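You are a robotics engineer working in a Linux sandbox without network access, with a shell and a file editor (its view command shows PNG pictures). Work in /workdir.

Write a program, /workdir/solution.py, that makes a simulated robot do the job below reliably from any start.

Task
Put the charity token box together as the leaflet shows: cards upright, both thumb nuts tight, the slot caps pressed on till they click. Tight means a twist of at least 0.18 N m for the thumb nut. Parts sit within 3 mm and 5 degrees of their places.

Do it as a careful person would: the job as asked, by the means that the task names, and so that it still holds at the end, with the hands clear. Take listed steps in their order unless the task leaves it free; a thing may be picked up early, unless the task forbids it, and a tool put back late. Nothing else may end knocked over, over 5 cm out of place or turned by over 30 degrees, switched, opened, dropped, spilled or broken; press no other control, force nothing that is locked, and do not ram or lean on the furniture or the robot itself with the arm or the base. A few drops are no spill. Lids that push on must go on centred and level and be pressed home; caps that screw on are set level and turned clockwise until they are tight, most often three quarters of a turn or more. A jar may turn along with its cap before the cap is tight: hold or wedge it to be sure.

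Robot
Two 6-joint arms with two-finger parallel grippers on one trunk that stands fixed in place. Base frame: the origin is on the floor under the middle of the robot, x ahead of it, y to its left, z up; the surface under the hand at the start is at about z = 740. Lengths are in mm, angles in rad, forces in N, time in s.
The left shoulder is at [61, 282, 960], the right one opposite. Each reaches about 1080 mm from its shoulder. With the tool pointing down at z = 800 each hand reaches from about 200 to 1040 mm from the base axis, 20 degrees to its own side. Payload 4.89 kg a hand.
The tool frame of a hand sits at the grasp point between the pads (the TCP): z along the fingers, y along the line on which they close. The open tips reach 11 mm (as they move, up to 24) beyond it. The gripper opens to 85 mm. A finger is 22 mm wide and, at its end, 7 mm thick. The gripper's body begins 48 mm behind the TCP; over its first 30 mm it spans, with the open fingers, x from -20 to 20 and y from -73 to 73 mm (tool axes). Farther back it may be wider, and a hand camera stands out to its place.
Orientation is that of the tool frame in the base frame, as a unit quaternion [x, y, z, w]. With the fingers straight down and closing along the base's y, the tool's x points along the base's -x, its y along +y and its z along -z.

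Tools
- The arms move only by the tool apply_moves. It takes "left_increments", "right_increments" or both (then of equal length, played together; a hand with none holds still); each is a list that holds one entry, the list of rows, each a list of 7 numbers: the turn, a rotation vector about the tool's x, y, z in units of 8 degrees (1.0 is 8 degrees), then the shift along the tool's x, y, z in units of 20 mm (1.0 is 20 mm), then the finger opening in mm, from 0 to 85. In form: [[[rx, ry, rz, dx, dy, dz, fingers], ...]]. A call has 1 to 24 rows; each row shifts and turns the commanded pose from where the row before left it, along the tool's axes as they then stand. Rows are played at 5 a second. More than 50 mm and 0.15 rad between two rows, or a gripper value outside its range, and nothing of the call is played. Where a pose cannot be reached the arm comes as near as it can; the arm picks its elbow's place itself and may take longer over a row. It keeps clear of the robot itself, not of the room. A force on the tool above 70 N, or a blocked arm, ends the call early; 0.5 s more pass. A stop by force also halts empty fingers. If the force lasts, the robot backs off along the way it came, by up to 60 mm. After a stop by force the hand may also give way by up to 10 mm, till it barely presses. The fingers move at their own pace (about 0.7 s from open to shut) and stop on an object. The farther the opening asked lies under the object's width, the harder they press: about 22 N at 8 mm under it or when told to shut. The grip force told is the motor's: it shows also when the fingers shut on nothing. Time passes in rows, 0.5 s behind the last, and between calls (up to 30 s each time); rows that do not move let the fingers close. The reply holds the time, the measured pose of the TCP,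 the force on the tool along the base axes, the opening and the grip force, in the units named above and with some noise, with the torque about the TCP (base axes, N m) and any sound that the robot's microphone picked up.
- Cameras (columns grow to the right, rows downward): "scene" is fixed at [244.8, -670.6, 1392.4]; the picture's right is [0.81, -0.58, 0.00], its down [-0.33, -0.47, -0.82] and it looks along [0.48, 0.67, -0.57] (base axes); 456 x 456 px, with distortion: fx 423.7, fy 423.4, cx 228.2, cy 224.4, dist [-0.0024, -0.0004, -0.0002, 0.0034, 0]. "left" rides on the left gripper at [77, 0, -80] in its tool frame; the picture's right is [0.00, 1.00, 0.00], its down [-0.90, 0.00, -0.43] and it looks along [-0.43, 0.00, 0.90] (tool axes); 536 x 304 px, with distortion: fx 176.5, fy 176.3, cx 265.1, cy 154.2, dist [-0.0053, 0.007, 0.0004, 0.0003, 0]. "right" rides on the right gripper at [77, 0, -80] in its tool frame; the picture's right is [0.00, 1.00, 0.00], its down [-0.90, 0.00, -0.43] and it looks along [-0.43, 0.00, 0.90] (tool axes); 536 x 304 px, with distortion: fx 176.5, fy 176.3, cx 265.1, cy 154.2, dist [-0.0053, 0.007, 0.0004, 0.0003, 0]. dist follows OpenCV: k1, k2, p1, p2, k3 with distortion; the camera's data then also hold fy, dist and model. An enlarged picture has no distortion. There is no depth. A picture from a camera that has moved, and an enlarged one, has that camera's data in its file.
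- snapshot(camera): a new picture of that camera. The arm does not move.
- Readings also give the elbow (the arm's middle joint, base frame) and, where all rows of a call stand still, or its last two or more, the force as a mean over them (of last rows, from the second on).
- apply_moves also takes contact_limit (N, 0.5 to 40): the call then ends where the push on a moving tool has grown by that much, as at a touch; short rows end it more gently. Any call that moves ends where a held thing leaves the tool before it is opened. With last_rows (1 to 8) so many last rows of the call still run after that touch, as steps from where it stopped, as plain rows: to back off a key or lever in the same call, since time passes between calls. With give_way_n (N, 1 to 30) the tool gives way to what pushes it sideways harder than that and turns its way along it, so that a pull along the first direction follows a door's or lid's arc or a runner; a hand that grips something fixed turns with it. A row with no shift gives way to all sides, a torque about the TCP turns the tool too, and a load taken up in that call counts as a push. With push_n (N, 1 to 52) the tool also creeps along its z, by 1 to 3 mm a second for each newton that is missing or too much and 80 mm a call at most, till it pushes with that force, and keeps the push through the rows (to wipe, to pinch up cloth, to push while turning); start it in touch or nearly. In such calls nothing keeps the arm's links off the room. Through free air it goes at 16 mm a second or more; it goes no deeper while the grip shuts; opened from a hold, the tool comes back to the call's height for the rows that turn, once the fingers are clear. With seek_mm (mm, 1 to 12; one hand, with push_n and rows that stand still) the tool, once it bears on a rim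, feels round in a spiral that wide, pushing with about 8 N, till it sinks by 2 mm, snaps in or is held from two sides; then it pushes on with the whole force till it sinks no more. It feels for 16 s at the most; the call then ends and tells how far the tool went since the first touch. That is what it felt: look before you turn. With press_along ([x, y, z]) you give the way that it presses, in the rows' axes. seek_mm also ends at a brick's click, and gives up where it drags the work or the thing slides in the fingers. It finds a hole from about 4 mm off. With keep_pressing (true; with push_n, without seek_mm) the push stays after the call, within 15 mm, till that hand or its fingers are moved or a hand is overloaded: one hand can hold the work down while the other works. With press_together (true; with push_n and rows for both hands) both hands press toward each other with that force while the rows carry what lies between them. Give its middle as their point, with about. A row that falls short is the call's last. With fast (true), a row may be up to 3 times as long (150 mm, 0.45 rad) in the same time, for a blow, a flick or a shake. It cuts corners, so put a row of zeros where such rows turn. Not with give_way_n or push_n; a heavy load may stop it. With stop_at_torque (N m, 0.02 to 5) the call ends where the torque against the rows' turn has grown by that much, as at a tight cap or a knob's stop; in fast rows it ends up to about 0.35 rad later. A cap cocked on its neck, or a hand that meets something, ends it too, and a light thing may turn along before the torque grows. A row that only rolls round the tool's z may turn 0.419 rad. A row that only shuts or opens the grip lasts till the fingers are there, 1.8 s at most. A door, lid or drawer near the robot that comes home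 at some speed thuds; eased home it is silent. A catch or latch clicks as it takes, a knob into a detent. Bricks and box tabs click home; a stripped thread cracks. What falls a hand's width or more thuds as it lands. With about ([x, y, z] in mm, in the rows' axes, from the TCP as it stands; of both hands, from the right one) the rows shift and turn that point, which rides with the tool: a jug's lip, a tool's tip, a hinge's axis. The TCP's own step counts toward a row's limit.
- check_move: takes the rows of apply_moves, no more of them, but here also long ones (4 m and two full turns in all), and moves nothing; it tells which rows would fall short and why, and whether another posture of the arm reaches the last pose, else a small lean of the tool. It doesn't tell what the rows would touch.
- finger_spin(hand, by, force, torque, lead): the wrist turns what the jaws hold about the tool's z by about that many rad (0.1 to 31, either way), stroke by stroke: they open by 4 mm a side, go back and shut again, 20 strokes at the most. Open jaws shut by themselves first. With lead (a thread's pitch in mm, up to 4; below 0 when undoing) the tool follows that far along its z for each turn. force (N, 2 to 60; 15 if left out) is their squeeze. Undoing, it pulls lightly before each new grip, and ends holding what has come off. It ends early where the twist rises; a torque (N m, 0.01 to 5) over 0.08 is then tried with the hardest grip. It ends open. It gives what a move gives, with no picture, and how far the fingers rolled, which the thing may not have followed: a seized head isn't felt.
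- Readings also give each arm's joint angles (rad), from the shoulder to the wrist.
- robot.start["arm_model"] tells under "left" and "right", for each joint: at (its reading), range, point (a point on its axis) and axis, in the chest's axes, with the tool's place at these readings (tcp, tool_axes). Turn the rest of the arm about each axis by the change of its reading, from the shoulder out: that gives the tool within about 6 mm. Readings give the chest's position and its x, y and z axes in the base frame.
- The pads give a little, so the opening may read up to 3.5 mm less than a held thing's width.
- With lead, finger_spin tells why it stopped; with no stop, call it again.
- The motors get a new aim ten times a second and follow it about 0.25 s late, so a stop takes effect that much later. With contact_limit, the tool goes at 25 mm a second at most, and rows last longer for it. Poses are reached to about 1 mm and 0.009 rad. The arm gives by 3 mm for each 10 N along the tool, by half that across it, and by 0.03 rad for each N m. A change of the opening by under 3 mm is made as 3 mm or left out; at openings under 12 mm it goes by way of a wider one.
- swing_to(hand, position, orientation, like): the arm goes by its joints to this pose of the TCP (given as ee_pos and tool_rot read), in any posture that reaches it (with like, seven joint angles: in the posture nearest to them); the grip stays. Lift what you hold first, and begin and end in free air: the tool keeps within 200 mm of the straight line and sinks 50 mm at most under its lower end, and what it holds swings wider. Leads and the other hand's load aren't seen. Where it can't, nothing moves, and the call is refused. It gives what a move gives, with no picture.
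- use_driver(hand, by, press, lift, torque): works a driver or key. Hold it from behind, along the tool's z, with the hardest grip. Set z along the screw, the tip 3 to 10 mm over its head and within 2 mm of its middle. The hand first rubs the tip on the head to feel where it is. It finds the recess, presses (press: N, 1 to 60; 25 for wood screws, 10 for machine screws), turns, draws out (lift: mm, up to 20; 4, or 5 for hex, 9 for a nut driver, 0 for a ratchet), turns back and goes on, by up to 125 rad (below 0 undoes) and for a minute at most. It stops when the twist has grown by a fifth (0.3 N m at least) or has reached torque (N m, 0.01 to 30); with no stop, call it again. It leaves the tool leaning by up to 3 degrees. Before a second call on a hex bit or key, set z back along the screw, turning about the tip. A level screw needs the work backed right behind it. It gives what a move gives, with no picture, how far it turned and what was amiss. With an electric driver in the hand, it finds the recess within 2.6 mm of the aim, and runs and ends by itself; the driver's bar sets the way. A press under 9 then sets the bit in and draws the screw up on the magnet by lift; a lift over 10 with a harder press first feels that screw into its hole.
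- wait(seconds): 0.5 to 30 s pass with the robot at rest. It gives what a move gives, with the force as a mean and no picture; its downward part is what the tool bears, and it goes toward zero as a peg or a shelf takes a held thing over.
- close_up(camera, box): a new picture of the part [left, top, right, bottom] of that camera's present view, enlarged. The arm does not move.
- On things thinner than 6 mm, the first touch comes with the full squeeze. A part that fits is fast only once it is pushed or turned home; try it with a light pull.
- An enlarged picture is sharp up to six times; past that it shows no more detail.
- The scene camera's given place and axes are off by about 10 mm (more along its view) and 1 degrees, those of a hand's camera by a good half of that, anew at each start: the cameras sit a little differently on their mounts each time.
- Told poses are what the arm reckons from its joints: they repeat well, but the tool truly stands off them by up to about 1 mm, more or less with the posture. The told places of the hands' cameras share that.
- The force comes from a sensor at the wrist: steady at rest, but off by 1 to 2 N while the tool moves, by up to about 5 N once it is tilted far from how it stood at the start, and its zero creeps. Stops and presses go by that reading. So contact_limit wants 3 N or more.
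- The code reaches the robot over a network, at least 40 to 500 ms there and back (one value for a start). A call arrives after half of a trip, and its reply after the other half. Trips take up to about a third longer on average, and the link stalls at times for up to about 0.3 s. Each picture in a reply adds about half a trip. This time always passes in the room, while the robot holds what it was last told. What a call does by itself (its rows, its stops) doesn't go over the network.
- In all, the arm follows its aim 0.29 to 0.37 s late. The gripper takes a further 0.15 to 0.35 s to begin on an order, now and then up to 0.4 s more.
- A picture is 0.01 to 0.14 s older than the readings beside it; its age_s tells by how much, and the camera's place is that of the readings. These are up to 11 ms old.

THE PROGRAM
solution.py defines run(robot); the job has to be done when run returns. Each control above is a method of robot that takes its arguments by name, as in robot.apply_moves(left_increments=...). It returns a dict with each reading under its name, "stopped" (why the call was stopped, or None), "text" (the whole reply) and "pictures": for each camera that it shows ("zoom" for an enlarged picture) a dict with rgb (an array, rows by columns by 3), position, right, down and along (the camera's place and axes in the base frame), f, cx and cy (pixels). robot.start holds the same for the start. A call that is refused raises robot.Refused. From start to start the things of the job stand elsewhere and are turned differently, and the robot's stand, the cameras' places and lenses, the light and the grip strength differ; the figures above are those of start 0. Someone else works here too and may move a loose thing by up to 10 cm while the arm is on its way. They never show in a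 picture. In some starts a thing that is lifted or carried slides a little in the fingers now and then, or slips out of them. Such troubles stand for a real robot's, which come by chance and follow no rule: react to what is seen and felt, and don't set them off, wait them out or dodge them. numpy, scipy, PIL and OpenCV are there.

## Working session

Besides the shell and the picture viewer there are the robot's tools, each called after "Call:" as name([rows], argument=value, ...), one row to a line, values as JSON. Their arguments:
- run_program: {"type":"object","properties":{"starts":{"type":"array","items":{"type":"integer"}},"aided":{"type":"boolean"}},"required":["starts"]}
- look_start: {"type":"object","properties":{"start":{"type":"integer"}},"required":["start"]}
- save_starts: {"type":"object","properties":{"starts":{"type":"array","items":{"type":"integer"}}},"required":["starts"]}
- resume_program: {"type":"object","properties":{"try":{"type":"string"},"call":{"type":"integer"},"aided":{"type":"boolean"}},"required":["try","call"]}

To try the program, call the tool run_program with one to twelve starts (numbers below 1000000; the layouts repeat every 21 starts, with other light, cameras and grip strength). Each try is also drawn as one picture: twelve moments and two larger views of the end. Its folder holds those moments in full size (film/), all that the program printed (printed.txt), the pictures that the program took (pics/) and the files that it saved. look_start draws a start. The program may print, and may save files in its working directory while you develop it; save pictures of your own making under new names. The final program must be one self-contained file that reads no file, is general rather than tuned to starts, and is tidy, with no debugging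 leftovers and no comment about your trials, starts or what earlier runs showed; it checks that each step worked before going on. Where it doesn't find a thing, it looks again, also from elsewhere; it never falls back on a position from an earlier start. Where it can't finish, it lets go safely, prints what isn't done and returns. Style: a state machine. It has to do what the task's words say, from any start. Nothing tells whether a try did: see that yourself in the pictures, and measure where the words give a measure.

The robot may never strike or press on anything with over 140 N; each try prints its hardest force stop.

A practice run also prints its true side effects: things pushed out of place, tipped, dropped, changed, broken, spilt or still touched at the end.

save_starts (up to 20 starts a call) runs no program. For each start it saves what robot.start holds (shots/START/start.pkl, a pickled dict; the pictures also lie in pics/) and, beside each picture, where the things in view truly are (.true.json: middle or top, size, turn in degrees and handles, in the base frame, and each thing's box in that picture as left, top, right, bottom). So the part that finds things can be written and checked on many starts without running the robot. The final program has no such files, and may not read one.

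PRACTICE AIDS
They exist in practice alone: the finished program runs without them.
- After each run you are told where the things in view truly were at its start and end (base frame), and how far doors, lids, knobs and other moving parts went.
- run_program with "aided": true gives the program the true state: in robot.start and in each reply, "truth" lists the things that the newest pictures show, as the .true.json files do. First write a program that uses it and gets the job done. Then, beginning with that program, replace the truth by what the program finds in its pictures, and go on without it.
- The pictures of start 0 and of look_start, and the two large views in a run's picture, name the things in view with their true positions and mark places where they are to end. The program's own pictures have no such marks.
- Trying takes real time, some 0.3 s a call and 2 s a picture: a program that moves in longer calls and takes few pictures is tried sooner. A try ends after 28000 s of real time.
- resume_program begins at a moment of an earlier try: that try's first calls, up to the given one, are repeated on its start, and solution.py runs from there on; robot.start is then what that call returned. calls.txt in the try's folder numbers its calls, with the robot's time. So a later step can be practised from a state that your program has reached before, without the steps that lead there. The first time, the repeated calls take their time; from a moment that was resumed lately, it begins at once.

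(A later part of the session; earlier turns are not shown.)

```bash
cd /workdir && cat dev/src/p6_job.py
```

```text
# ----------------------------------------------------------------------------------- the job

IN_HAND = (3.0, 0.7, 3.0, 0.01, 0.08, 0.02)     # how far a held part may be off, in tool axes
UNSLID = (0.5, 0.7, 0.5, 0.01, 0.005, 0.02)     # and one that is known not to have slid
NEARBY = (3.0, 3.0, 3.0, 0.05, 0.05, 0.05)
TIGHTEN_TO = 0.3                                # N m; the job asks for 0.18 at least
PITCH = 1.0                                     # of the studs' thread
TOP = 6                                         # the top plate's number among the places
MOST_TRIES = 40                                 # plans and insertions for any one place
SURVEY_YAWS = (0, 60, -60)                      # of the tool, in surveys that follow each other


class Trouble(Exception):
    """The job can't be finished."""


class Job:
    """The state machine: each state is a method that returns the next state.

    At first:              survey > calibrate > take_stock > choose
    To fill a place:       choose > locate > pick > carry > align > insert > (tighten) > check
    To move a part aside:  choose > locate > pick > (unscrew) > carry > set_down
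    For a cap that is in:  choose > press > (reverse_plate)
    For a lost part:       scan > search > (survey > search) > inspect
    At last:               inspect > choose > finish
    """

    def __init__(self, robot):
        self.link = Link(robot)
        self.arms = [Arm(self.link, side) for side in ("left", "right")]
        self.places = leaflet()
        self.parts = [Part(place.shape, place.colour) for place in self.places]
        self.base, self.rack = Part(BASE, "green"), Part(RACK, "black")
        self.arm = self.arms[0]         # the arm at work
        self.place = self.places[0]     # the place being filled
        self.plan = None
        self.held = None                # the plan's part in the tool frame, while it is held
        self.views = []                 # the newest wide pictures
        self.table = None               # map of the table top
        self.ground = None              # map of the heights of what is not a known part
        self.lost = None                # the part that is sought
        self.lost_at = None             # the point where it was last
        self.surveys = 0                # made for what is sought
        self.failed = []                # tool poses at which a grip failed
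        self.reversals = 0              # how often the plate has been turned round

    def run(self):
        state = self.survey
        while state:
            try:
                state = state()
            except (Trouble, self.link.robot.Refused) as trouble:
                print("Can't go on:", trouble)
                state = None if state == self.finish else self.finish
        faults = [f"the {place.name} {place.fault}" for place in self.places if place.fault]
        print(f"Not done: {'; '.join(faults)}." if faults else "The token box is put together.")

    # ---- what is known

    def loose(self):
        placed = [place.part for place in self.places]
        return [part for part in self.parts if part not in placed]

    def known(self):
        """The things that stand free on the table and are not lost."""
        return [thing for thing in [self.rack] + self.loose() if thing.pose]

    def seat(self, place):
        return self.base.pose @ place.seat

    def on_a_seat(self, part):
        return any(np.linalg.norm(part.pose.p - self.seat(place).p) < part.shape.entry
                   for place in self.places if place.shape is part.shape and part.pose.tilt < 0.1)

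    def built(self, base, above=0):
        """The solids of the filled places above a height on the base, which has that pose."""
        return [(base @ place.seat)(place.shape.corners)
                for place in self.places if place.part and place.seat.p[2] > above]

    def relief(self, without, finished=False):
        solids = [thing.corners for thing in self.known() if thing is not without]
        solids += [self.base.pose(solid) for solid in BASE_SOLIDS]
        solids += [self.seat(place)(place.shape.corners) for place in self.places
                   if place.part or (finished and place.shape is not CAP)]
        return Relief(self.table, self.ground, solids)

    def is_new(self, part, pose):
        """Whether a find is none of the other things of that shape."""
        others = [thing.middle for thing in self.parts
                  if thing.pose and thing is not part and thing.shape is part.shape]
        return all(np.linalg.norm(pose(part.shape.middle) - other) > 15 for other in others)

    def notice(self, views, things):
        """Brings the things' poses up to date from the views and returns those that were seen."""
        seen, missed = [], []
        for thing in things:
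            if thing.pose and not any(view.shows(thing.middle) for view in views):
                continue
            pose, support = refit(views, thing, 4) if thing.pose else (None, 0)
            fallen = thing.pose and thing.pose.tilt > 0.2       # takes a closer look than this
            (seen if support >= SURE or fallen else missed).append(thing)
            if support >= 0.7:
                thing.pose = pose
        views = [view.without(self.built(self.base.pose)) for view in views]
        for thing in missed:
            for pose in find(views, self.table, thing.shape, thing.colour):
                near = not thing.pose or np.linalg.norm(pose.p - thing.pose.p) < 130
                if near and self.is_new(thing, pose):
                    thing.pose = pose
                    seen.append(thing)
                    break
        return seen

    def chart_paper(self):
        """Maps the leaflet, which is white and not the top plate, as an obstacle."""
        paper = np.uint8(footprint(self.views, "white", [TABLE + 10])[0] > 0.6)
        for part in self.parts:
            if part.pose and part.shape is PLATE:
                fill(paper, (part.pose(prism(oblong(340, 100), 0))[:, :2] - MAP_ORIGIN) / CELL, 0)
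        paper = cv2.morphologyEx(cv2.morphologyEx(paper, cv2.MORPH_CLOSE, disc(25)),
                                 cv2.MORPH_OPEN, disc(10))
        self.ground = TABLE + 130 * np.float32(paper)

    def count_try(self):
        self.place.tries += 1
        if self.place.tries > MOST_TRIES:
            raise Trouble(f"all tries at the {self.place.name} have failed")

    def lose(self, part, point):
        """Notes that the part has to be sought round that point, and returns the state for it."""
        part.pose, self.lost, self.lost_at = None, part, np.r_[point[:2], TABLE]
        return self.scan

    # ---- planning

    def planner(self, part, finished=False):
        return Planner(self.arms, self.relief(part, finished), part, self.on_a_seat(part),
                       self.failed)

    def plan_for(self, place):
        """The cheapest way to fill the place, by way of a free spot if there is no other."""
        planners = [self.planner(part) for part in self.known() if part.is_like(place)]
        plans = [planner.towards(self.seat(place), place) for planner in planners]
        if not any(plans):
            plans = [planner.relay(self.seat(place), place) for planner in planners]
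        return min(filter(None, plans), key=lambda plan: plan.cost, default=None)

    def plan_aside(self, part):
        """A plan that puts the part on a free spot for later."""
        place = min((place for place in self.places if part.is_like(place)),
                    key=lambda place: np.linalg.norm(self.seat(place).p - part.middle))
        return self.planner(part).relay(self.seat(place), place)

    def plan_ahead(self):
        """A plan to fetch a nut or cap that the tubes and the plate would be in the way of."""
        hemmed_in = (part for part in self.known() if part.shape in (NUT, CAP)
                     and not self.planner(part, finished=True).picks)
        return next(filter(None, map(self.plan_aside, hemmed_in)), None)

    # ---- looking

    @property
    def other_arm(self):
        return next(arm for arm in self.arms if arm is not self.arm)

    def use(self, arm):
        """Makes it the arm at work and sends the other out of the way."""
        self.arm = arm
        self.other_arm.park()

    def use_nearest(self, point):
        self.use(min(self.arms, key=lambda arm: np.linalg.norm(point - arm.shoulder)
                     - 100 * (arm is self.arm)))

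    def view_from(self, point, distance, roll, slant=0, takes_in=None):
        """A picture of the point; the tool's roll and slant are in degrees."""
        arm = self.arm
        arm.asked = arm.asked if self.held else 85.0
        arm.travel(arm.aloft(arm.viewpoint(point, distance, deg(roll), deg(slant))))
        return arm.look(takes_in)

    def views_round(self, point, shape):
        """Enlarged pictures from three sides of a part near the point."""
        reach = np.linalg.norm(shape.corners - shape.middle, axis=1).max() + 25
        takes_in = point + reach * np.r_[np.eye(3), -np.eye(3)]
        return [self.view_from(point, 300, roll, 15, takes_in) for roll in (-115, 0, 115)]

    def close_view(self, pose, margin=12.0):
        """A picture of the plan's part at that pose, from where the arm is."""
        corners = self.plan.part.shape.corners
        return self.arm.look(pose(corners + margin * np.sign(corners - corners.mean(0))))

    def bare(self, view, built):
        """The view less what these solids, the loose things and a held part cover."""
        tool = view.tool if view.arm is self.arm else self.arm.pose
        return view.without(built + [thing.corners for thing in self.known()]
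                            + [tool(self.arm.load)] * bool(self.held))

    def watch_box(self):
        """Has the resting arm look at the box: its picture, or None if the box may have moved."""
        base, hand = self.base.pose, finger_blocks(self.arm.read("opening")) + BODY_BLOCKS
        view = self.other_arm.look(base(AROUND_BOX))
        view = view.without(self.arm.pose(block(*ranges)) for ranges in hand)
        seen, support = fit([self.bare(view, self.built(base))], BASE, "green", base, 8, level(8))
        unmoved = support >= 0.6 and np.abs(seen(BASE.corners) - base(BASE.corners)).max() < 6
        return view if unmoved or self.place.inspected else None

    def measure_box(self, views):
        """Finds the box's base in the views; tells whether it is there."""
        old, found = self.base.pose, []
        for pose in [old] + likely_places(views, self.table, BASE, "green", 2):
            pose = Pose(pose.p, spin(old.yaw + wrap(pose.yaw - old.yaw, np.pi)))
            for reach in (16, 4):
                pose, support = fit([self.bare(view, self.built(pose)) for view in views],
                                    SOCKETS, "green", pose, reach, level(30))
            found.append((support, pose))
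        support, pose = max(found, key=lambda find: find[0])
        if support >= SURE:
            self.base.pose = Pose([*pose.p[:2], TABLE], spin(pose.yaw))
        return support >= SURE

    def measure_seat(self, view):
        """The place's seat as a close picture of the base, or of the top plate, shows it."""
        base, top = self.base.pose, self.places[TOP]
        shape, colour, seat = (PLATE, "white", top.seat) if top.part else (SOCKETS, "green", Pose())
        pose, support = fit([self.bare(view, self.built(base, seat.p[2]))], shape, colour,
                            base @ seat, 2, level(0.7))
        return (pose @ seat.inverse() if support >= SURE else base) @ self.place.seat

    def measure_held(self, view, slides=(5, 10, 15, 20), slack=IN_HAND):
        """The held part's pose; it may have slid down in the fingers by about so much."""
        part, tool = self.plan.part, self.arm.pose
        best, to_beat = tool @ self.held, 0.35
        for slid in (0, *slides):
            pose, support = fit([view], part.shape, part.colour, (tool @ self.held).raised(-slid),
                                4, slack, tool @ Pose([0, 0, 10]))
            if support >= to_beat:
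                best, to_beat = pose, support + 0.15
        return best

    def measure_card(self, view, side):
        """The held card's pose. Its own hand sees it edge-on; a slide shows only from the side."""
        seen = self.measure_held(side)
        change = (self.arm.pose @ self.held).inverse() @ seen
        if slid := abs(change.p[2]) > 3 or change.tilt > deg(2.5):
            self.hold(seen)
        cards = [place.part.corners for place in self.places if place.part and place.shape is CARD]
        return self.measure_held(view.without(cards), (), IN_HAND if slid else UNSLID)

    def is_seated(self, views, place):
        """Whether the views show the place's part within 3 mm and 5 degrees of its seat."""
        shape, seat = place.shape, self.seat(place)
        above = self.built(self.base.pose, place.seat.p[2] + shape.height)
        pose, support = fit([view.without(above) for view in views], shape, place.colour, seat, 4,
                            NEARBY, seat @ Pose(shape.middle))
        off = seat.inverse() @ pose
        angle = off.tilt if shape.ways == ANY_YAW else np.linalg.norm(rotvec(off.R))
        return (support >= (0.3 if shape is TUBE else SURE) and angle < deg(5)
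                and np.linalg.norm(off(shape.middle) - shape.middle) < 3)

    # ---- holding

    def hold(self, pose):
        """Notes the pose of the part in the fingers, or with None that they are empty."""
        self.held = pose and self.arm.pose.inverse() @ pose
        self.arm.load = self.held(self.plan.part.shape.points) if pose else NOTHING

    def holding(self):
        return abs(self.arm.read("opening") - self.plan.hold.width) <= 3

    def tool_for(self, goal):
        """The tool's pose that brings the held part to the goal."""
        return goal @ self.plan.turn @ self.held.inverse()

    def bring(self, tool):
        self.arm.follow(self.relief(self.plan.part).low_route(self.arm, tool))

    def lower(self, tool, start, limit):
        """Goes from that height down to the pose, and a little past it; tells if it touched."""
        for gap in (5, 0):
            self.arm.move(tool.raised(start + gap), step=4)
        return bool(self.arm.move(tool.raised(-5), step=2, contact_limit=limit))

    def withdraw(self):
        """Opens the fingers a little and draws them off the part."""
        arm, hold = self.arm, self.plan.hold
        if self.held:
            self.plan.part.pose = arm.pose @ self.held
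            self.hold(None)
        arm.grip(max(arm.asked, hold.width + hold.parting))
        arm.move(backed_off(arm.pose, self.plan.part.corners), step=15)

    def put_back(self):
        """Leaves the held part where it was taken from."""
        tool = self.plan.part.pose @ self.held.inverse()
        self.bring(tool.raised(25))
        self.lower(tool.raised(-5), 25, 4)
        self.hold(None)
        self.withdraw()

    def slipped(self):
        """Notes that the part has left the fingers, and returns the state that seeks it."""
        point = (self.arm.pose @ self.held)(self.plan.part.shape.middle)
        self.hold(None)
        self.arm.move(self.arm.aloft(self.arm.pose))
        return self.lose(self.plan.part, point)

    # ---- states

    def survey(self):
        """Takes pictures of the whole table."""
        if self.surveys == len(SURVEY_YAWS):
            raise Trouble("a part of the box is nowhere to be seen")
        yaw, self.views = deg(SURVEY_YAWS[self.surveys]), []
        self.surveys += 1
        for arm in self.arms:
            self.use(arm)
            arm.asked = 85.0
            for x, y, lean in ((730, 430, 0), (900, 430, 10), (900, 140, 10), (730, 140, 0)):
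                R = turn([0, -deg(lean), 0]) @ spin(yaw * arm.sign) @ DOWN
                arm.travel(Pose([x, 40 + y * arm.sign, 1050], R))
                self.views.append(arm.look())
        return self.search if self.base.pose else self.calibrate

    def calibrate(self):
        """Finds the box's base and fits each camera's mount to views of it from all round."""
        self.table = table_top(self.views)
        guesses = likely_places(self.views, self.table, BASE, "green", 1)
        if not guesses:
            return self.survey
        pose = guesses[0]
        for arm in reversed(self.arms):
            self.use(arm)
            views = [view for view in self.views if view.arm is arm]
            for distance, roll, slant in ((300, -135, 0), (380, -80, 0), (280, -30, 0),
                                          (310, 30, 25), (380, 80, 0), (300, 135, 0)):
                views.append(self.view_from(pose.p, distance, roll, slant, pose(AROUND_BOX)))
            arm.park()
            views.append(arm.look(pose(AROUND_BOX)))
            for reach in (20, 8):
                pose, support = fit(views, BASE, "green", Pose([*pose.p[:2], TABLE], pose.R), reach,
                                    (30, 30, 0.3, 1e-4, 1e-4, 0.3), calibrate=arm)
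            if support < 0.65:
                arm.mount = Pose()
                return self.survey
        self.base.pose = oriented(views, BASE, Pose([*pose.p[:2], TABLE], pose.R))
        return self.take_stock

    def take_stock(self):
        """Finds all that is loose in the survey."""
        self.notice(self.views, [self.rack] + self.parts)
        self.chart_paper()
        self.surveys = 0
        return self.choose

    def choose(self):
        """Plans the next move."""
        self.place = next((place for place in self.places if not place.done), None)
        if not self.place:
            return self.finish
        if self.place.part:
            return self.press
        self.count_try()
        wanted = [part for part in self.loose() if part.is_like(self.place)]
        for part in wanted + [part for part in self.loose() if part.shape is TUBE]:
            if not part.pose:
                return self.lose(part, self.base.pose.p)
        on_top = [part for part in self.known()
                  if part.shape in (NUT, CAP) and part.middle[2] > TABLE + SHOULDER]
        if self.place.shape is PLATE and on_top:
            part = on_top[-1]
            self.plan = self.plan_aside(part)
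        else:
            part = wanted[self.place.tries % len(wanted)]
            self.plan = self.place.shape is TUBE and self.plan_ahead() or self.plan_for(self.place)
        return self.locate if self.plan else self.lose(part, part.middle)

    def locate(self):
        """Looks at the part, its neighbours and the box, and plans anew if any has moved."""
        part = self.plan.part
        before = {thing: thing.middle for thing in self.known()}
        tool = part.pose @ self.plan.grip
        self.use(self.plan.arm)
        view = self.view_from(part.pose.p, 340, np.degrees(self.arm.posture(tool.p, tool.R)[1]))
        if part not in self.notice([view], list(before)):
            self.failed.append(tool)
            return self.lose(part, part.middle)
        if not self.watch_box():
            return self.inspect
        moved = any(np.linalg.norm(thing.middle - middle) > 5 for thing, middle in before.items())
        return self.choose if moved else self.pick

    def inspect(self):
        """Looks from three sides where the box stands and whether all that is in it sits right."""
        self.count_try()
        if self.held and self.plan.part.shape is not CARD:
            self.put_back()
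        views = [self.view_from(self.base.pose.p, 400, roll + 25 * (self.place.tries % 3 - 1))
                 for roll in (-90, 0, 90)]
        if not self.measure_box(views):
            return self.inspect
        self.place.inspected = True
        for place in reversed(self.places):
            shape, seat = place.shape, self.seat(place)
            if not place.part:
                continue
            place.part.pose = seat
            held_down = shape in (TUBE, PLATE) and self.built(self.base.pose, place.seat.p[2])
            if not (held_down or self.is_seated(views, place)
                    or self.is_seated(self.views_round(seat(shape.middle), shape), place)):
                place.part.pose = None
                place.vacate()
        return self.carry if self.held else self.choose

    def scan(self):
        """Takes pictures from three sides of where the lost part was last."""
        self.use_nearest(self.lost_at)
        self.views = [self.view_from(self.lost_at, 400, roll) for roll in (-90, 0, 90)]
        self.surveys = 0
        return self.search

    def search(self):
        """Looks closely at patches of the lost part's colour till one is the part."""
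        part = self.lost
        self.notice(self.views, self.known())
        others = [thing.corners for thing in self.parts + [self.rack]
                  if thing.pose and thing.colour == part.colour]
        views = [view.without(others) for view in self.views]
        found = patches(views, self.table & (self.ground <= TABLE), part, TABLE)
        if part.shape in (NUT, CAP, PLATE):
            found += patches(views, self.relief(part).heights > self.ground + 100, part,
                             TABLE + SHOULDER)
        found.sort(key=lambda patch: np.linalg.norm(patch[0] - self.lost_at) / 600 - min(patch[1], 1))
        for point, _ in found[:3]:
            self.use_nearest(point)
            above = self.built(self.base.pose, point[2] - TABLE + 50)
            views = [view.without(others + above)
                     for view in self.views_round(point + 20 * UP, part.shape)]
            pose, support = find_fallen(views, self.table, part.shape, part.colour, point)
            if support >= SURE and self.is_new(part, pose):
                part.pose = pose
                return self.inspect
        return self.survey

    def pick(self):
        """Measures the part from close by, takes it and checks its width."""
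        arm, plan = self.arm, self.plan
        part, tool = plan.part, plan.part.pose @ plan.grip
        arm.asked = plan.hold.width + plan.hold.gap
        arm.travel(backed_off(tool, part.corners))
        pose, support = refit([self.close_view(part.pose)], part, 5)
        alike = part.shape is PLATE and part is not self.lost   # it half fits a hole farther on
        if support >= (0.8 if alike else SURE):
            part.pose, tool = pose, pose @ plan.grip
            arm.move(backed_off(tool, part.corners, 5))
            arm.move(tool, step=5, contact_limit=6)
            if np.linalg.norm(arm.pose.p - tool.p) < 3:
                arm.grip(max(plan.hold.width - 12, 0))
        if not self.holding():
            self.failed.append(tool)
            self.withdraw()
            return self.lose(part, part.middle)
        self.hold(pose)
        self.link.heard = ""
        if part.shape is NUT and self.on_a_seat(part):
            return self.tighten if np.linalg.norm(pose.p - plan.goal.p) < NUT.play else self.unscrew
        return self.carry

    def carry(self):
        """Takes the part to just over its goal."""
        plan = self.plan
        if plan.place:
            plan.goal = self.seat(plan.place)
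        self.bring(self.tool_for(plan.goal).raised(plan.part.shape.entry * bool(plan.place) + 18))
        if not self.holding():
            return self.slipped()
        return self.align if plan.place else self.set_down

    def set_down(self):
        """Stands the part on its free spot."""
        part = self.plan.part
        self.hold(self.measure_held(self.close_view(self.arm.pose @ self.held, 20)))
        self.lower(self.tool_for(self.plan.goal).raised(-5), 13, 4)
        if not self.holding():
            return self.slipped()
        self.withdraw()
        if self.plan.goal.tilt:
            return self.lose(part, part.middle)
        part.pose = Pose([*part.pose.p[:2], TABLE], spin(part.pose.yaw))
        return self.choose

    def align(self):
        """Measures the held part and its seat."""
        self.count_try()
        side = self.watch_box()
        if not side:
            return self.inspect
        view = self.close_view(self.arm.pose @ self.held, 20)
        self.plan.goal = self.measure_seat(view)
        is_card = self.place.shape is CARD
        self.hold(self.measure_card(view, side) if is_card else self.measure_held(view))
        return self.insert

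    def insert(self):
        """Lowers the part into its place under a force limit and checks how deep it went."""
        arm, place, shape = self.arm, self.place, self.place.shape
        aside = spin(2.4 * place.misses) @ [0.55 * np.sqrt(max(place.misses - 1, 0) % 10), 0, 0]
        tool = self.tool_for(self.plan.goal).shifted(aside)
        touched = self.lower(tool, shape.entry + 3, 3.5 if shape is CARD else 5)
        if self.holding() and arm.pose.p[2] - tool.p[2] > shape.play and shape is not CARD:
            arm.push(8, rows=3, seek_mm=3)      # a card would turn in the fingers under this push
        if not self.holding():
            return self.slipped()
        if not touched or arm.pose.p[2] - tool.p[2] > shape.play:
            place.misses += 1
            arm.move(tool.raised(shape.entry + 14), step=15)
            if not self.holding():
                return self.slipped()
            return self.align if place.misses % 5 else self.inspect
        if shape is NUT:
            return self.tighten
        self.withdraw()
        return self.check

    def tighten(self):
        """Runs the nut down its stud till the twist says that it is tight."""
        arm, seat = self.arm, self.plan.goal
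        lowest = seat.p[2] + fingertip(self.plan.hold.width) + 7    # keeps the tips off the plate
        for _ in range(6):
            arm.move(arm.pose.raised(max(0, lowest - arm.pose.p[2])))
            reply = self.link.call("finger_spin", hand=arm.side, by=25, force=15,
                                   torque=TIGHTEN_TO, lead=PITCH)
            arm.asked = arm.read("opening")
            if tight := "torque asked for" in reply["text"]:
                break
        self.hold(seat)
        self.withdraw()
        return self.check if tight else self.lose(self.plan.part, seat.p)

    def unscrew(self):
        """Runs the nut up its stud till it comes off in the fingers."""
        for _ in range(6):
            self.link.call("finger_spin", hand=self.arm.side, by=-25, force=15,
                           torque=3 * TIGHTEN_TO, lead=-PITCH)
            if self.holding():
                return self.carry
        self.withdraw()
        return self.lose(self.plan.part, self.plan.part.middle)

    def check(self):
        """Looks whether the part sits in its place."""
        place = self.place
        place.part = self.plan.part
        place.fault = "has not clicked" if place.shape is CAP else None
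        place.done = not place.fault
        self.arm.grip(85)
        seated = self.is_seated([self.close_view(self.plan.goal)], place)
        return self.choose if seated else self.inspect

    def press(self):
        """Pushes the cap home with the shut fingers, till it has clicked."""
        arm, place = self.arm, self.place
        top = self.seat(place)(CAP.height * UP)
        R = arm.eased(Pose(top + 45 * UP, spin(arm.bearing(top)) @ DOWN)).R
        tool = Pose(top - fingertip(0) * R[:, 2], R)
        arm.grip(0)
        arm.travel(tool.raised(20))
        for force in (48, 52, 52):
            self.lower(tool, 10, 4)
            arm.push(force, rows=5)
            arm.move(tool.raised(20))
            if "snap" in self.link.heard:
                place.fault = None
                break
        if self.reversals < 2 and all(other.fault for other in self.places if other.shape is CAP):
            return self.reverse_plate
        place.done = True
        return self.inspect if place is self.places[-1] else self.choose

    def reverse_plate(self):
        """Starts over from the plate: caps click into it one way round only, which doesn't show."""
        self.reversals += 1
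        for place in self.places[TOP:]:
            if place.part:
                place.part.pose = self.seat(place) @ Pose(R=spin(np.pi))
                place.vacate()
        return self.choose

    def finish(self):
        """Puts down what is still held and takes both hands away."""
        if self.held and self.holding():
            self.put_back()
        self.arm.park()
        self.other_arm.park()


def run(robot):
    Job(robot).run()
```

```bash
cd /workdir && cat dev/src/p1_geom.py dev/src/p2_arm.py
```

```text
"""Puts the charity token box together: cards, tubes, top plate, thumb nuts, slot caps.

The hand cameras find the parts by colour and measure them by their edges. Each part is planned,
picked, measured in the fingers, set in under a force limit and looked at again. Parts that no
arm can take straight to their place are first moved to a free spot. `Job` is the state machine.

Lengths are in mm, angles in rad, forces in N; places are in the robot's base frame.
"""
from copy import copy
from dataclasses import dataclass
from functools import cache, cached_property, partial

import cv2
import numpy as np
from scipy import ndimage
from scipy.spatial.transform import Rotation

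deg = np.radians

TABLE = 740.0                       # height of the table top
AREA = (520, 1200, -720, 800)       # x and y range of the table that is searched
CLEAR = TABLE + 160                 # all that travels stays above this height
UP = np.array([0.0, 0.0, 1.0])
DOWN = np.diag([-1.0, 1.0, -1.0])   # tool pointing down, camera on the robot's side


# ---------------------------------------------------------------------------------- geometry

def turn(rotvec):
    return Rotation.from_rotvec(rotvec).as_matrix()


def rotvec(R):
    return Rotation.from_matrix(R).as_rotvec()


def spin(angle):
    c, s = np.cos(angle), np.sin(angle)
    return np.array([[c, -s, 0], [s, c, 0], [0, 0, 1]])


def wrap(angle, period=2 * np.pi):
    return (angle + period / 2) % period - period / 2


def swing(a, b):
    """The shortest turn from direction a to direction b, as a rotation vector."""
    axis = np.cross(a, b)
    size = np.linalg.norm(axis)
    return axis * np.arctan2(size, a @ b) / max(size, 1e-12)


class Pose:
    """A place p and an orientation R. Calling it carries points into the outer frame."""

    def __init__(self, p=(0, 0, 0), R=np.eye(3)):
        self.p, self.R = np.array(p, float), np.array(R, float)

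    def __matmul__(self, other):
        return Pose(self(other.p), self.R @ other.R)

    def __call__(self, points):
        return np.asarray(points) @ self.R.T + self.p

    def inverse(self):
        return Pose(-self.p @ self.R, self.R.T)

    def shifted(self, by):
        return Pose(self.p + by, self.R)

    def raised(self, by):
        return self.shifted(by * UP)

    def turned(self, by):
        return Pose(self.p, turn(by) @ self.R)

    @property
    def yaw(self):
        return np.arctan2(self.R[1, 0], self.R[0, 0])

    @property
    def tilt(self):
        return np.arccos(np.clip(self.R[2, 2], -1, 1))


def circle(radius, x=0.0, y=0.0, corners=48):
    a = np.linspace(0, 2 * np.pi, corners, endpoint=False)
    return np.c_[x + radius * np.cos(a), y + radius * np.sin(a)]


def oblong(length, width, x=0.0, y=0.0):
    return np.array([[1, 1], [-1, 1], [-1, -1], [1, -1]]) * [length / 2, width / 2] + [x, y]


def prism(outline, *heights):
    """The corners of a flat outline at each of the heights."""
    return np.vstack([np.c_[outline, np.full(len(outline), z)] for z in heights])


def block(xs, ys, zs):
    return np.array([[x, y, z] for x in xs for y in ys for z in zs], float)


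def hull(points):
    """Indices of the convex hull of points in a plane, in order."""
    return cv2.convexHull(np.float32(points), returnPoints=False).ravel()


# -------------------------------------------------------------------------------------- arms

def fingertip(opening):
    """How far the fingertips reach beyond the TCP."""
    return np.interp(opening, [0, 10, 28, 50, 60, 72, 85], [24, 24.2, 23.6, 20.9, 19, 15.7, 11])


def finger_blocks(opening):
    """Pads, their backings and the links of both fingers as x, y, z ranges in the tool frame."""
    w, tip = opening / 2, fingertip(opening)
    one = [((-11, 11), (w, w + 7), (tip - 38, tip)),
           ((-8, 8), (w, w + 13), (tip - 40, tip - 6)),
           ((-14, 14), (w, w + 20), (tip - 56, tip - 32)),
           ((-14, 14), (w, w + 31), (tip - 62, tip - 40))]
    return [(xs, (side * ys[0], side * ys[1]), zs) for xs, ys, zs in one for side in (1, -1)]


BODY_BLOCKS = [((-22, 22), (-55, 55), (-70, -46)),      # palm
               ((-24, 24), (-76, 76), (-105, -62)),     # knuckles
               ((-60, 42), (-42, 42), (-190, -72)),     # housing
               ((42, 104), (-24, 24), (-132, -71))]     # camera
NOTHING = np.empty((0, 3))
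CAMERA = Pose([77, 0, -80], turn([0, -deg(25.5), 0]) @ spin(deg(90)))   # in the tool frame


@cache
def hand_points(opening):
    """Points all through the hand, in the tool frame."""
    return np.vstack([block(*(np.linspace(a, b, int(abs(b - a) / spacing) + 2) for a, b in ranges))
                      for blocks, spacing in ((finger_blocks(opening), 9), (BODY_BLOCKS, 17))
                      for ranges in blocks])


def backed_off(tool, corners, gap=15):
    """The tool, drawn up in the plane of its jaws till its tips are that far past the corners."""
    way = UP - tool.R[2, 1] * tool.R[:, 1]
    way /= np.linalg.norm(way)
    tips = tool(block([-11, 11], [0], [fingertip(0)]))
    return tool.shifted(way * (gap + max(25, np.max(corners @ way) - np.min(tips @ way))))


class Arm:
    """One arm: what it can reach, how it moves and what its camera sees."""

    STRETCH = 812       # farthest distance from the shoulder to the first wrist joint
    ROLL = 2.8          # farthest roll of the tool from the arm's plane

    def __init__(self, link, side):
        self.link, self.side = link, side
        self.sign = 1 if side == "left" else -1
        self.shoulder = np.add(link.reading["chest position"], [60, 420 * self.sign, 0])
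        self.home = Pose([530, 490 * self.sign, 1060],      # its camera faces the table's middle
                         spin(deg(-56) * self.sign) @ turn([0, deg(-36), 0]) @ DOWN)
        self.lens = link.robot.start["pictures"][side]
        self.mount = Pose()     # the camera's true place in the frame of its told place
        self.asked = 85.0       # the opening last asked for
        self.load = NOTHING     # points of what it holds, in the tool frame

    def read(self, name):
        return self.link.reading[f"{self.side}_{name}"]

    @property
    def pose(self):
        return Pose(self.read("ee_pos"), Rotation.from_quat(self.read("tool_rot")).as_matrix())

    def posture(self, p, R):
        """For tool poses: the wrist's three joints from the hand inward, and the tool's roll."""
        outer = p - 242 * R[..., 2]
        x, y, _ = np.moveaxis(outer - self.shoulder, -1, 0)
        bearing = np.arctan2(y, x) + self.sign * np.arcsin(134 / np.maximum(np.hypot(x, y), 134))
        across = np.stack([-np.sin(bearing), np.cos(bearing), 0 * bearing], axis=-1)
        ahead = np.cross(R[..., 2], across)
        ahead /= np.linalg.norm(ahead, axis=-1, keepdims=True)
        middle = outer - 100 * ahead
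        roll = np.arctan2(-np.sum(R[..., 1] * ahead, -1), -np.sum(R[..., 0] * ahead, -1))
        return (outer, middle, middle + 134 * self.sign * across), roll

    def stretch(self, p, R):
        return np.linalg.norm(self.posture(p, R)[0][2] - self.shoulder, axis=-1)

    def bearing(self, point):
        """The yaw at which the tool is not rolled when it points down at the point."""
        return -self.posture(point, DOWN)[1]

    def angles(self, tool):
        """The tool's yaw, counted the way the wrist can get there, and its lean as a turn."""
        lean = swing(-UP, tool.R[:, 2])
        about = self.bearing(tool.p) + self.posture(tool.p, tool.R)[1]
        return about + wrap(Pose(R=turn(-lean) @ tool.R @ DOWN).yaw - about), lean

    def outward(self, point):
        """The axis about which the tool leans away from the shoulder."""
        x, y, _ = point - self.shoulder
        return np.array([y, -x, 0]) / np.hypot(x, y)

    def eased(self, tool):
        """The pose, leaning outward and then drawn in as far as it takes to reach it."""
        axis = self.outward(tool.p)
        while (stretch := self.stretch(tool.p, tool.R)) > self.STRETCH:
            leaning = tool.turned(axis * deg(0.5))
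            if self.stretch(leaning.p, leaning.R) < stretch - 0.3:
                tool = leaning
            else:
                tool = tool.shifted(np.cross(axis, UP) * 3)
        return tool

    def between(self, start, end, step=45, bow=0.0):
        """Reachable poses one row apart from start to end, bowed aside by a share of the way."""
        (yaw0, lean0), (yaw1, lean1) = self.angles(start), self.angles(end)
        way, turning = end.p - start.p, np.linalg.norm(lean1 - lean0 + (yaw1 - yaw0) * UP)
        count = int(max(np.linalg.norm(way) * np.hypot(1, 2.2 * bow) / step, turning / 0.13)) + 1
        return [self.eased(Pose(start.p + t * way + bow * np.sin(np.pi * t) * np.cross(way, UP),
                                turn(lean0 + t * (lean1 - lean0))
                                @ spin(yaw0 + t * (yaw1 - yaw0)) @ DOWN))
                for t in np.arange(1, count + 1) / count]

    def play(self, rows, **options):
        rows = [[float(v) for v in row] + [float(self.asked)] for row in rows]
        return self.link.call("apply_moves", **{f"{self.side}_increments": [rows]}, **options)

    def follow(self, poses, **options):
        """Moves through the poses; tells why it stopped early, if it did."""
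        rows, last = [], self.pose
        for pose in poses:
            roll, way = rotvec(last.R.T @ pose.R), pose.p - last.p
            count = int(max(np.linalg.norm(roll) / 0.145, np.linalg.norm(way) / 49)) + 1
            for i in range(count):
                axes = last.R @ turn(roll * i / count)
                rows.append(np.r_[roll / deg(8), way @ axes / 20] / count)
            last = pose
        for first in range(0, len(rows), 24):
            stopped = self.play(rows[first:first + 24], **options)["stopped"]
            if stopped:
                return stopped
        return None

    def move(self, goal, step=45, **options):
        return self.follow(self.between(self.pose, goal, step), **options)

    def aloft(self, tool):
        """The pose, raised till the hand and what it holds are clear of all on the table."""
        lowest = self.eased(tool)(np.r_[hand_points(0.0), self.load])[:, 2].min()
        return tool.raised(max(0.0, CLEAR - lowest))

    def travel(self, goal):
        """Goes up, across and down to the goal."""
        corners = [self.pose, self.aloft(self.pose), self.aloft(goal), goal]
        return self.follow([pose for a, b in zip(corners, corners[1:])
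                            for pose in self.between(a, b)])

    def grip(self, opening):
        """Asks for an opening and tells the opening that the fingers came to."""
        self.asked = min(opening, 85.0)
        self.play([np.zeros(6)])
        return self.read("opening")

    def push(self, force, rows, **options):
        """Pushes straight down."""
        down = [float(v) for v in -self.pose.R[2]]
        self.play(np.zeros((rows, 6)), push_n=force, press_along=down, **options)

    def park(self):
        if np.linalg.norm(self.pose.p - self.home.p) > 10:
            self.travel(self.home)

    def viewpoint(self, point, distance, roll, slant):
        """A pose that has the point in the part of the picture that the fingers leave free."""
        axis, yaw = self.outward(point), self.bearing(point) + np.clip(roll, -2.6, 2.6)
        for angle in deg(np.arange(60)):
            R = turn(axis * angle) @ spin(yaw) @ turn([0, -slant, 0]) @ DOWN
            tool = Pose(point - R @ (CAMERA.p + distance * np.array([-0.2, 0, 0.98])), R)
            if self.stretch(tool.p, tool.R) <= self.STRETCH:
                break
        return self.eased(tool)

    def look(self, points=None):
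        """An enlarged picture that takes in the points, or a wide one."""
        height, width = self.lens["rgb"].shape[:2]
        middle, half = np.array([width / 2, 0.0]), 0.32 * width
        if points is not None:
            rays = (self.pose @ CAMERA @ self.mount).inverse()(points)
            pixels = rays[:, :2] / np.maximum(rays[:, 2:], 1) * self.lens["f"]
            pixels = np.clip(pixels + [self.lens["cx"], self.lens["cy"]], 0, [width, height])
            middle = (pixels.min(0) + pixels.max(0)) / 2
            half = np.clip(np.max(np.ptp(pixels, axis=0) * [1, width / height]) / 2, 50, width / 2)
        half = half * np.array([1, height / width])
        middle = np.clip(middle, half, [width, height] - half)
        box = [int(round(v)) for v in (*(middle - half), *(middle + half))]
        return View(self, self.link.call("close_up", camera=self.side, box=box)["pictures"]["zoom"])


class Link:
    """The calls to the robot, and its newest readings."""

    def __init__(self, robot):
        self.robot, self.reading = robot, robot.start
        self.heard = ""

    def call(self, name, **arguments):
        reply = getattr(self.robot, name)(**arguments)
        if "left_ee_pos" in reply:
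            self.reading = reply
        self.heard += str(reply.get("heard") or "")
        return reply
```

```bash
cd /workdir && cat dev/src/p3_shapes.py dev/src/p5_plan.py
```

```text
# ------------------------------------------------------------------------------------- parts

# A colour is told by the logarithms of red over green, blue over green and brightness, each less
# the bare table's. Its tint weighs log R, G, B so that it falls by about 1 at the part's edge.
COLOURS = {
    "table": (lambda r, b, v: (abs(r) < 0.06) & (abs(b) < 0.07) & (v > -0.5), None),
    "green": (lambda r, b, v: (r < -0.24) & (b < 0.2) & (v < -0.35), (-1.8, 1.2, 0)),
    "red": (lambda r, b, v: r > 0.4, (1.2, -1.2, 0)),
    "yellow": (lambda r, b, v: b < -0.35, (0.3, 0.9, -1.2)),
    "blue": (lambda r, b, v: (r < -0.22) & (b > 0.33), (-0.5, -0.7, 1.2)),
    "black": (lambda r, b, v: (abs(r) < 0.18) & (abs(b - 0.15) < 0.2) & (v < -0.5), (-1.2, 0, 0)),
    "white": (lambda r, b, v: (b - r > 0.09) & (r > -0.11) & (v > 0), (0, 0, 3.0)),
    "clear": (lambda r, b, v: (abs(r + 0.16) < 0.09) & (b > 0.04) & (abs(v + 0.23) < 0.32),
              (-2.0, -4.0, 6.0)),
}
OPENING = (-0.6, -0.6, -0.6)    # tint of a slot or hole, which is darker than what is round it
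ANY_YAW = 24                    # so many yaws stand for all


@dataclass(eq=False)
class Contour:
    """A closed edge in a part's frame: the silhouette of the points, or a loop on one face."""
    points: np.ndarray
    face: int = 0               # 1 for a loop on the top, -1 for one on the underside
    sign: int = 1               # -1 where the part's colour is outside the loop
    tint: tuple = None          # the part's own if left out
    beside: np.ndarray = None   # corners of a piece outside whose silhouette alone it shows


@dataclass(frozen=True)
class Hold:
    """A way to take a part between the jaws."""
    width: float
    depth: float                # height on the lying part down to which the fingers go
    offset: float = 0.0         # along x
    yaw: float = 0.0            # 0: the jaws close along y
    lying: Pose = Pose()        # the part in the frame in which these are measured
    gap: float = 18.0           # how much wider than the part the jaws open to take it
    parting: float = 10.0       # and to leave it


@dataclass(eq=False)
class Shape:
    """A kind of part. Its frame has the origin in the middle of its underside."""
    outline: np.ndarray
    height: float
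    contours: list
    holds: tuple = ()
    ways: int = 2               # at how many yaws it fits its place
    lean: float = 0.0           # how far the tool may lean when it sets the part in
    entry: float = 0.0          # height over its seat at which it can first touch
    play: float = 2.8           # height over its seat within which it has surely gone in
    rest: float = 0.0           # height over the table at which it waits

    @property
    def corners(self):
        return prism(self.outline, 0, self.height)

    @cached_property
    def points(self):
        """Points all through the part."""
        rim = np.vstack([np.linspace(a, b, int(np.linalg.norm(b - a) / 15) + 1, endpoint=False)
                         for a, b in zip(self.outline, np.roll(self.outline, 1, axis=0))])
        return prism(np.r_[rim, rim / 2], 0, self.height / 2, self.height)

    @property
    def middle(self):
        return self.height / 2 * UP

    @property
    def round(self):
        return np.ptp(np.linalg.norm(self.outline, axis=1)) < 0.1 and len(self.outline) > 4

    @property
    def yaws(self):
        """At how many yaws round the part a hold is tried."""
        return ANY_YAW if self.round else 2

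    def turned(self, by):
        """The pose after a turn about its middle."""
        return Pose(self.middle, turn(by)) @ Pose(-self.middle)


ROW = {"blue": -68.0, "yellow": 0.0, "red": 68.0}   # places along the base, as on the leaflet
STUDS = {"left": -135.0, "right": 135.0}
TUBE_LINE, CARD_LINE = 18.0, -44.0                  # places across the base
FLOOR, RIM, SHOULDER, STUD_TIP = 17.8, 27.5, 116.0, 139.0       # heights on the base

PLATE_OUTLINE = np.array([[149, 14], [106, 30.5], [-106, 30.5], [-149, 14],
                          [-149, -14], [-106, -30.5], [106, -30.5], [149, -14]])
KNURL = np.r_[prism(circle(13.0), 5), prism(circle(13.85), 6, 16), prism(circle(13.5), 17)]
FLANGE = np.r_[prism(circle(28.5), 6.5, 18), prism(circle(27.7), 19)]
ON_ITS_FACE = Pose([0, 25, 2], turn([np.pi / 2, 0, 0]))
SIDELONG, UPTURNED = turn([0, np.pi / 2, 0]), turn([0, np.pi, 0])

BASE = Shape(oblong(300, 120), FLOOR, [Contour(prism(oblong(300, 120), 1, 17))])
SOCKETS = Shape(BASE.outline, FLOOR, BASE.contours + [
    Contour(prism(circle(25.8, x, TUBE_LINE), RIM), face=1, tint=(-1.2, -1.2, -1.2))
    for x in ROW.values()])
BASE_SOLIDS = ([BASE.corners]
               + [prism(circle(30, x, TUBE_LINE), RIM) for x in ROW.values()]
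               + [prism(oblong(60, 14, x, CARD_LINE), RIM) for x in ROW.values()]
               + [prism(circle(7, x, TUBE_LINE), STUD_TIP) for x in STUDS.values()])
AROUND_BOX = prism(oblong(350, 170), 10)
RACK = Shape(oblong(40, 116), 16, [Contour(prism(oblong(40, 116), 1, 16))])
CARD = Shape(oblong(50, 4), 50, [Contour(prism(oblong(50, 4), 0, 50))],
             holds=(Hold(4, 24), *(Hold(50, 0.5, 0, k * np.pi / 2, ON_ITS_FACE, gap=8, parting=6)
                                   for k in range(4))),
             lean=deg(56), entry=9, play=4.5, rest=5)
TUBE = Shape(circle(25), 102.6, [Contour(prism(circle(25), 0, 102.6))],
             holds=(Hold(50, 70), Hold(50, 15, lying=Pose([-51, 0, 25], SIDELONG))),
             ways=ANY_YAW, lean=deg(16), entry=10)
PLATE = Shape(PLATE_OUTLINE, 12,
              [Contour(prism(PLATE_OUTLINE, 12), face=1)]
              + [Contour(prism(circle(radius, x), 12), face=1, sign=-1)
                 for radius, places in ((26.1, ROW), (3.6, STUDS)) for x in places.values()],
              holds=(Hold(61, 2.8), Hold(20, 2.8, 34, np.pi / 2), Hold(20, 2.8, -34, np.pi / 2)),
              ways=1, lean=deg(21), entry=STUD_TIP - SHOULDER)
NUT = Shape(circle(13.9), 17,
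            [Contour(KNURL), Contour(prism(circle(7.5), 0, 5), beside=KNURL),
             Contour(prism(circle(3.15), 17), face=1, tint=OPENING),
             Contour(prism(circle(3.15), 0), face=-1, tint=OPENING)],
            holds=(Hold(27.5, 4.5), Hold(27.5, 2.8), Hold(27.5, 2, lying=Pose(17 * UP, UPTURNED)),
                   Hold(27.5, 5, lying=Pose([-11, 0, 14], SIDELONG)),
                   Hold(17, 5, yaw=np.pi / 2, lying=Pose([-8.5, 0, 14], SIDELONG))),
            ways=ANY_YAW, lean=deg(1), entry=11, play=8)
CAP = Shape(circle(28.5), 19,
            [Contour(FLANGE), Contour(prism(circle(23), 0, 6.5), beside=FLANGE),
             Contour(prism(oblong(31.5, 3.6), 19), face=1, tint=OPENING),
             Contour(prism(oblong(31.5, 3.6), 0), face=-1, tint=OPENING)],
            holds=(Hold(57, 8.5), Hold(57, 3), Hold(57, 2, lying=Pose(19 * UP, UPTURNED)),
                   Hold(57, 18, lying=Pose([-13, 0, 28.5], SIDELONG))),
            lean=deg(16), entry=5.5)


@dataclass(eq=False)
class Part:
    shape: Shape
    colour: str
    pose: Pose = None       # None while it is lost

    @property
    def middle(self):
        return self.pose(self.shape.middle)

    @property
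    def corners(self):
        return self.pose(self.shape.corners)

    def is_like(self, other):
        return (self.shape, self.colour) == (other.shape, other.colour)


@dataclass(eq=False)
class Place:
    """Where a part belongs."""
    name: str
    shape: Shape
    colour: str
    seat: Pose              # in the frame of the box's base
    part: Part = None
    done: bool = False
    fault: str = "is not in its place"
    tries: int = 0
    misses: int = 0         # insertions that did not go deep enough
    inspected: bool = False     # whether the box was looked over while this place was next

    def vacate(self):
        self.part, self.done, self.fault = None, False, Place.fault


def leaflet():
    """The places in the order in which they are filled."""
    top = SHOULDER + PLATE.height
    return ([Place(f"{colour} card", CARD, colour, Pose([x, CARD_LINE, FLOOR]))
             for colour, x in ROW.items()]
            + [Place(f"tube behind the {colour} card", TUBE, "clear", Pose([x, TUBE_LINE, FLOOR]))
               for colour, x in reversed(ROW.items())]
            + [Place("top plate", PLATE, "white", Pose([0, TUBE_LINE, SHOULDER]))]
            + [Place(f"{side} thumb nut", NUT, "black", Pose([x, TUBE_LINE, top]))
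               for side, x in STUDS.items()]
            + [Place(f"{colour} cap", CAP, colour, Pose([x, TUBE_LINE, top - CAP.entry]))
               for colour, x in ROW.items()])


# ---------------------------------------------------------------------------------- planning

LEANS = deg(np.arange(-55, 56, 5))      # of the tool on a part, about its closing axis
MOST_LEAN = deg(63)                     # of the tool from straight down


def cells(points):
    """Row and column in the maps of the table for points."""
    index = np.int32(np.round((points[..., :2] - MAP_ORIGIN) / CELL))
    return np.clip(index[..., 1], 0, MAP_SIZE[1] - 1), np.clip(index[..., 0], 0, MAP_SIZE[0] - 1)


class Relief:
    """How high things stand on the table, and how near to them an arm would come."""

    MARGINS = ((14, 4.0), (8, 8.0), (4, 25.0), (2, np.inf))     # a gap, the cost of having less

    def __init__(self, table, ground, solids):
        self.table, self.heights = table, ground.copy()
        for corners in sorted(solids, key=lambda c: c[:, 2].max()):
            fill(self.heights, (corners[:, :2] - MAP_ORIGIN) / CELL, corners[:, 2].max())
        self.widened = cache(lambda gap: cv2.dilate(self.heights, disc(gap / CELL)))

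    def headroom(self, points, gap):
        """How far the points are above all that is within the gap beside them."""
        return np.min(points[..., 2] - self.widened(gap)[cells(points)], axis=-1)

    def wrist_headroom(self, arm, p, R):
        joints = arm.posture(p, R)[0]
        chain = [*joints, joints[2] + 0.3 * (arm.shoulder - joints[2])]
        return self.headroom(np.stack([a + t * (b - a) for a, b in zip(chain, chain[1:])
                                       for t in np.linspace(0, 1, 7)], axis=-2), 46) - 48

    def hand_cost(self, points):
        return sum(np.where(self.headroom(points, gap) < min(gap - 2, 2), cost, 0)
                   for gap, cost in self.MARGINS)

    def free_spots(self, shape, lying):
        """Poses on bare table with room for the part lying so, the roomiest and nearest first."""
        room = CELL * ndimage.distance_transform_edt(self.table & (self.heights <= TABLE))
        middles = block(range(600, 900, 20), range(-440, 560, 20), [TABLE])
        distances = np.hypot(middles[:, 0] - 600, 0.6 * middles[:, 1])
        spots = []
        for yaw in range(0, 360 if lying.tilt else 1 if shape.round else 180, 30):
            pose = Pose(-lying(shape.corners)[:, 2].min() * UP, spin(deg(yaw))) @ lying
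            gaps = room[cells(pose(shape.points) + middles[:, None])].min(axis=1)
            costs = np.where(gaps >= 22, distances - 4 * np.minimum(gaps, 60), np.inf)
            while np.isfinite(costs.min()):
                middle = middles[costs.argmin()]
                spots.append((costs.min(), pose.shifted(middle)))
                costs[np.linalg.norm(middles - middle, axis=1) < 45] = np.inf
        return [pose for _, pose in sorted(spots, key=lambda spot: spot[0])]

    def low_route(self, arm, goal):
        """Poses that take a load to the goal close over the table, round or over what is tall."""
        start, body = arm.pose, np.r_[hand_points(round(arm.read("opening"))), arm.load]
        inland = cv2.erode(np.uint8(self.table), disc(50 / CELL))
        routes = []
        for bow in (0, 0.1, -0.1, 0.2, -0.2, 0.35, -0.35, 0.5, -0.5):
            tools = [start] + arm.between(start, goal, 20, bow)
            apart = np.maximum(abs(np.subtract.outer(*[range(len(tools))] * 2)) - 1, 0)
            for _ in range(2):      # a change of height may change the lean
                needed = [tool.p[2] + 25 - min(self.headroom(tool(body), 14),
                                               self.wrist_headroom(arm, tool.p, tool.R) + 10)
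                          for tool in tools]
                needed[-1] = max(needed[-1], goal.p[2])
                ramps = np.max(needed - 30 * apart, axis=1)
                heights = np.minimum(np.maximum.accumulate(ramps),
                                     np.maximum.accumulate(ramps[::-1])[::-1])
                tools = [arm.eased(tool.raised(z - tool.p[2])) for tool, z in zip(tools, heights)]
            cost = sum(tool(arm.load)[:, 2].min() - TABLE + 40 + 200 * (not inland[cells(tool.p)])
                       + 100 * (arm.stretch(tool.p, tool.R) > arm.STRETCH - 3) for tool in tools)
            routes.append((cost, tools))
        tools = min(routes, key=lambda route: route[0])[1]
        return arm.between(start, tools[0], 15) + tools[1:] + arm.between(tools[-1], goal, 20)


@cache
def grips(shape, hold):
    """Tool poses in the part's frame as p and R by lean and yaw, and what each lean costs."""
    height = hold.lying(shape.corners)[:, 2].max()
    frames = [Pose(R=spin(2 * np.pi * k / shape.yaws)) @ hold.lying.inverse()
              @ Pose([hold.offset, 0, 0], spin(hold.yaw)) for k in range(shape.yaws)]
    poses, costs = [], []
    for lean in LEANS:
        tip = hold.depth + 11 * abs(np.sin(lean))
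        covered = np.clip(height - tip, 0, 35 * np.cos(lean))
        R = turn([0, -lean, 0]) @ DOWN
        tool = Pose([covered / 2 * np.tan(lean), 0, tip] - fingertip(hold.width) * R[:, 2], R)
        poses.append([frame @ tool for frame in frames])
        costs.append([3 * max(0, 10 - covered) + abs(hold.offset)])
    return (np.array([[pose.p for pose in row] for row in poses]),
            np.array([[pose.R for pose in row] for row in poses]), np.array(costs))


def lean_of(R):
    return np.arccos(np.clip(-R[..., 2, 2], -1, 1))


@dataclass
class Plan:
    cost: float
    arm: Arm
    part: Part
    hold: Hold
    grip: Pose      # the tool in the part's frame
    turn: Pose      # the part in the frame of its goal, by its symmetry
    goal: Pose
    place: Place    # None where the part only goes to a free spot


class Planner:
    """Chooses the arm and the grip that take a part from where it is to a goal."""

    def __init__(self, arms, relief, part, seated=False, failed=()):
        self.arms, self.relief, self.part, self.failed = arms, relief, part, failed
        picks = {(arm, hold): self.costs(arm, hold, part.pose, hold.gap, seated)
                 for arm in arms for hold in part.shape.holds}
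        self.picks = {way: costs for way, costs in picks.items() if np.isfinite(costs).any()}

    def costs(self, arm, hold, pose, gap, seated):
        """What it costs the arm to have each of the grips on the part there; inf where it can't."""
        shape = self.part.shape
        p, R, _ = grips(shape, hold)
        able, lift = (lean_of(R) <= shape.lean, 12 + shape.entry) if seated else (True, 12)
        p, R = pose(p), pose.R @ R
        stretch = np.maximum(arm.stretch(p, R), arm.stretch(p + lift * UP, R))
        roll, lean = abs(arm.posture(p, R)[1]), lean_of(R)
        wrist = self.relief.wrist_headroom(arm, p, R)
        costs = (np.degrees(lean) / 2 + roll + np.maximum(20 - wrist, 0) / 2
                 + stretch / 200 + np.maximum(stretch - arm.STRETCH + 12, 0) / 3)
        for tool in self.failed:
            costs += 40 * ((np.linalg.norm(p - tool.p, axis=-1) < 20)
                           & (np.linalg.norm(R - tool.R, axis=(-2, -1)) < 0.5))
        able &= (stretch <= arm.STRETCH) & (roll <= arm.ROLL) & (lean <= MOST_LEAN) & (wrist >= 0)
        fingers = hand_points(hold.width)
        hand = np.r_[hand_points(hold.width + gap), fingers[fingers[:, 2] > 0]]
        costs[able] += self.relief.hand_cost(hand @ R[able].transpose(0, 2, 1) + p[able][:, None])
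        return np.where(able, costs, np.inf)

    def towards(self, goal, place=None):
        """The cheapest plan that takes the part straight to the goal, if there is any."""
        shape, best = self.part.shape, None
        for (arm, hold), pick in self.picks.items():
            p, R, weakness = grips(shape, hold)
            leave = self.costs(arm, hold, goal, hold.parting, bool(place))
            for k in range(0, shape.yaws, shape.yaws // shape.ways if place else 1):
                total = pick + weakness + np.roll(leave, -k, axis=1)
                at = np.unravel_index(np.argmin(total), total.shape)
                if total[at] < (best.cost if best else np.inf):
                    best = Plan(total[at], arm, self.part, hold, Pose(p[at], R[at]),
                                Pose(R=spin(2 * np.pi * k / shape.yaws)), goal, place)
        return best

    def relay(self, goal, place):
        """A plan to a free spot from which the goal can be reached.

        A round part that has fallen over and can't be stood up at once is tipped on to its side,
        or laid so that it can be stood up, or at least fetched into the open.
        """
        shape, colour = self.part.shape, self.part.colour
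        tilt = np.degrees(self.part.pose.tilt) * shape.round
        tilts = (0, 75, 90, 180) if tilt > 100 else (0, 90) if tilt > 30 else (0,)
        for angle in tilts if self.picks else ():
            lying = ON_ITS_FACE if shape is CARD else shape.turned([0, deg(angle), 0])
            for spot in self.relief.free_spots(shape, lying)[:100]:
                if not (plan := self.towards(spot)):
                    continue
                onward = Planner(self.arms, self.relief, Part(shape, colour, spot @ plan.turn))
                if angle and (tilt > 100 or onward.towards(Pose([*spot.p[:2], TABLE]))):
                    return plan
                if not angle and onward.towards(goal, place):
                    return plan
        return None
```

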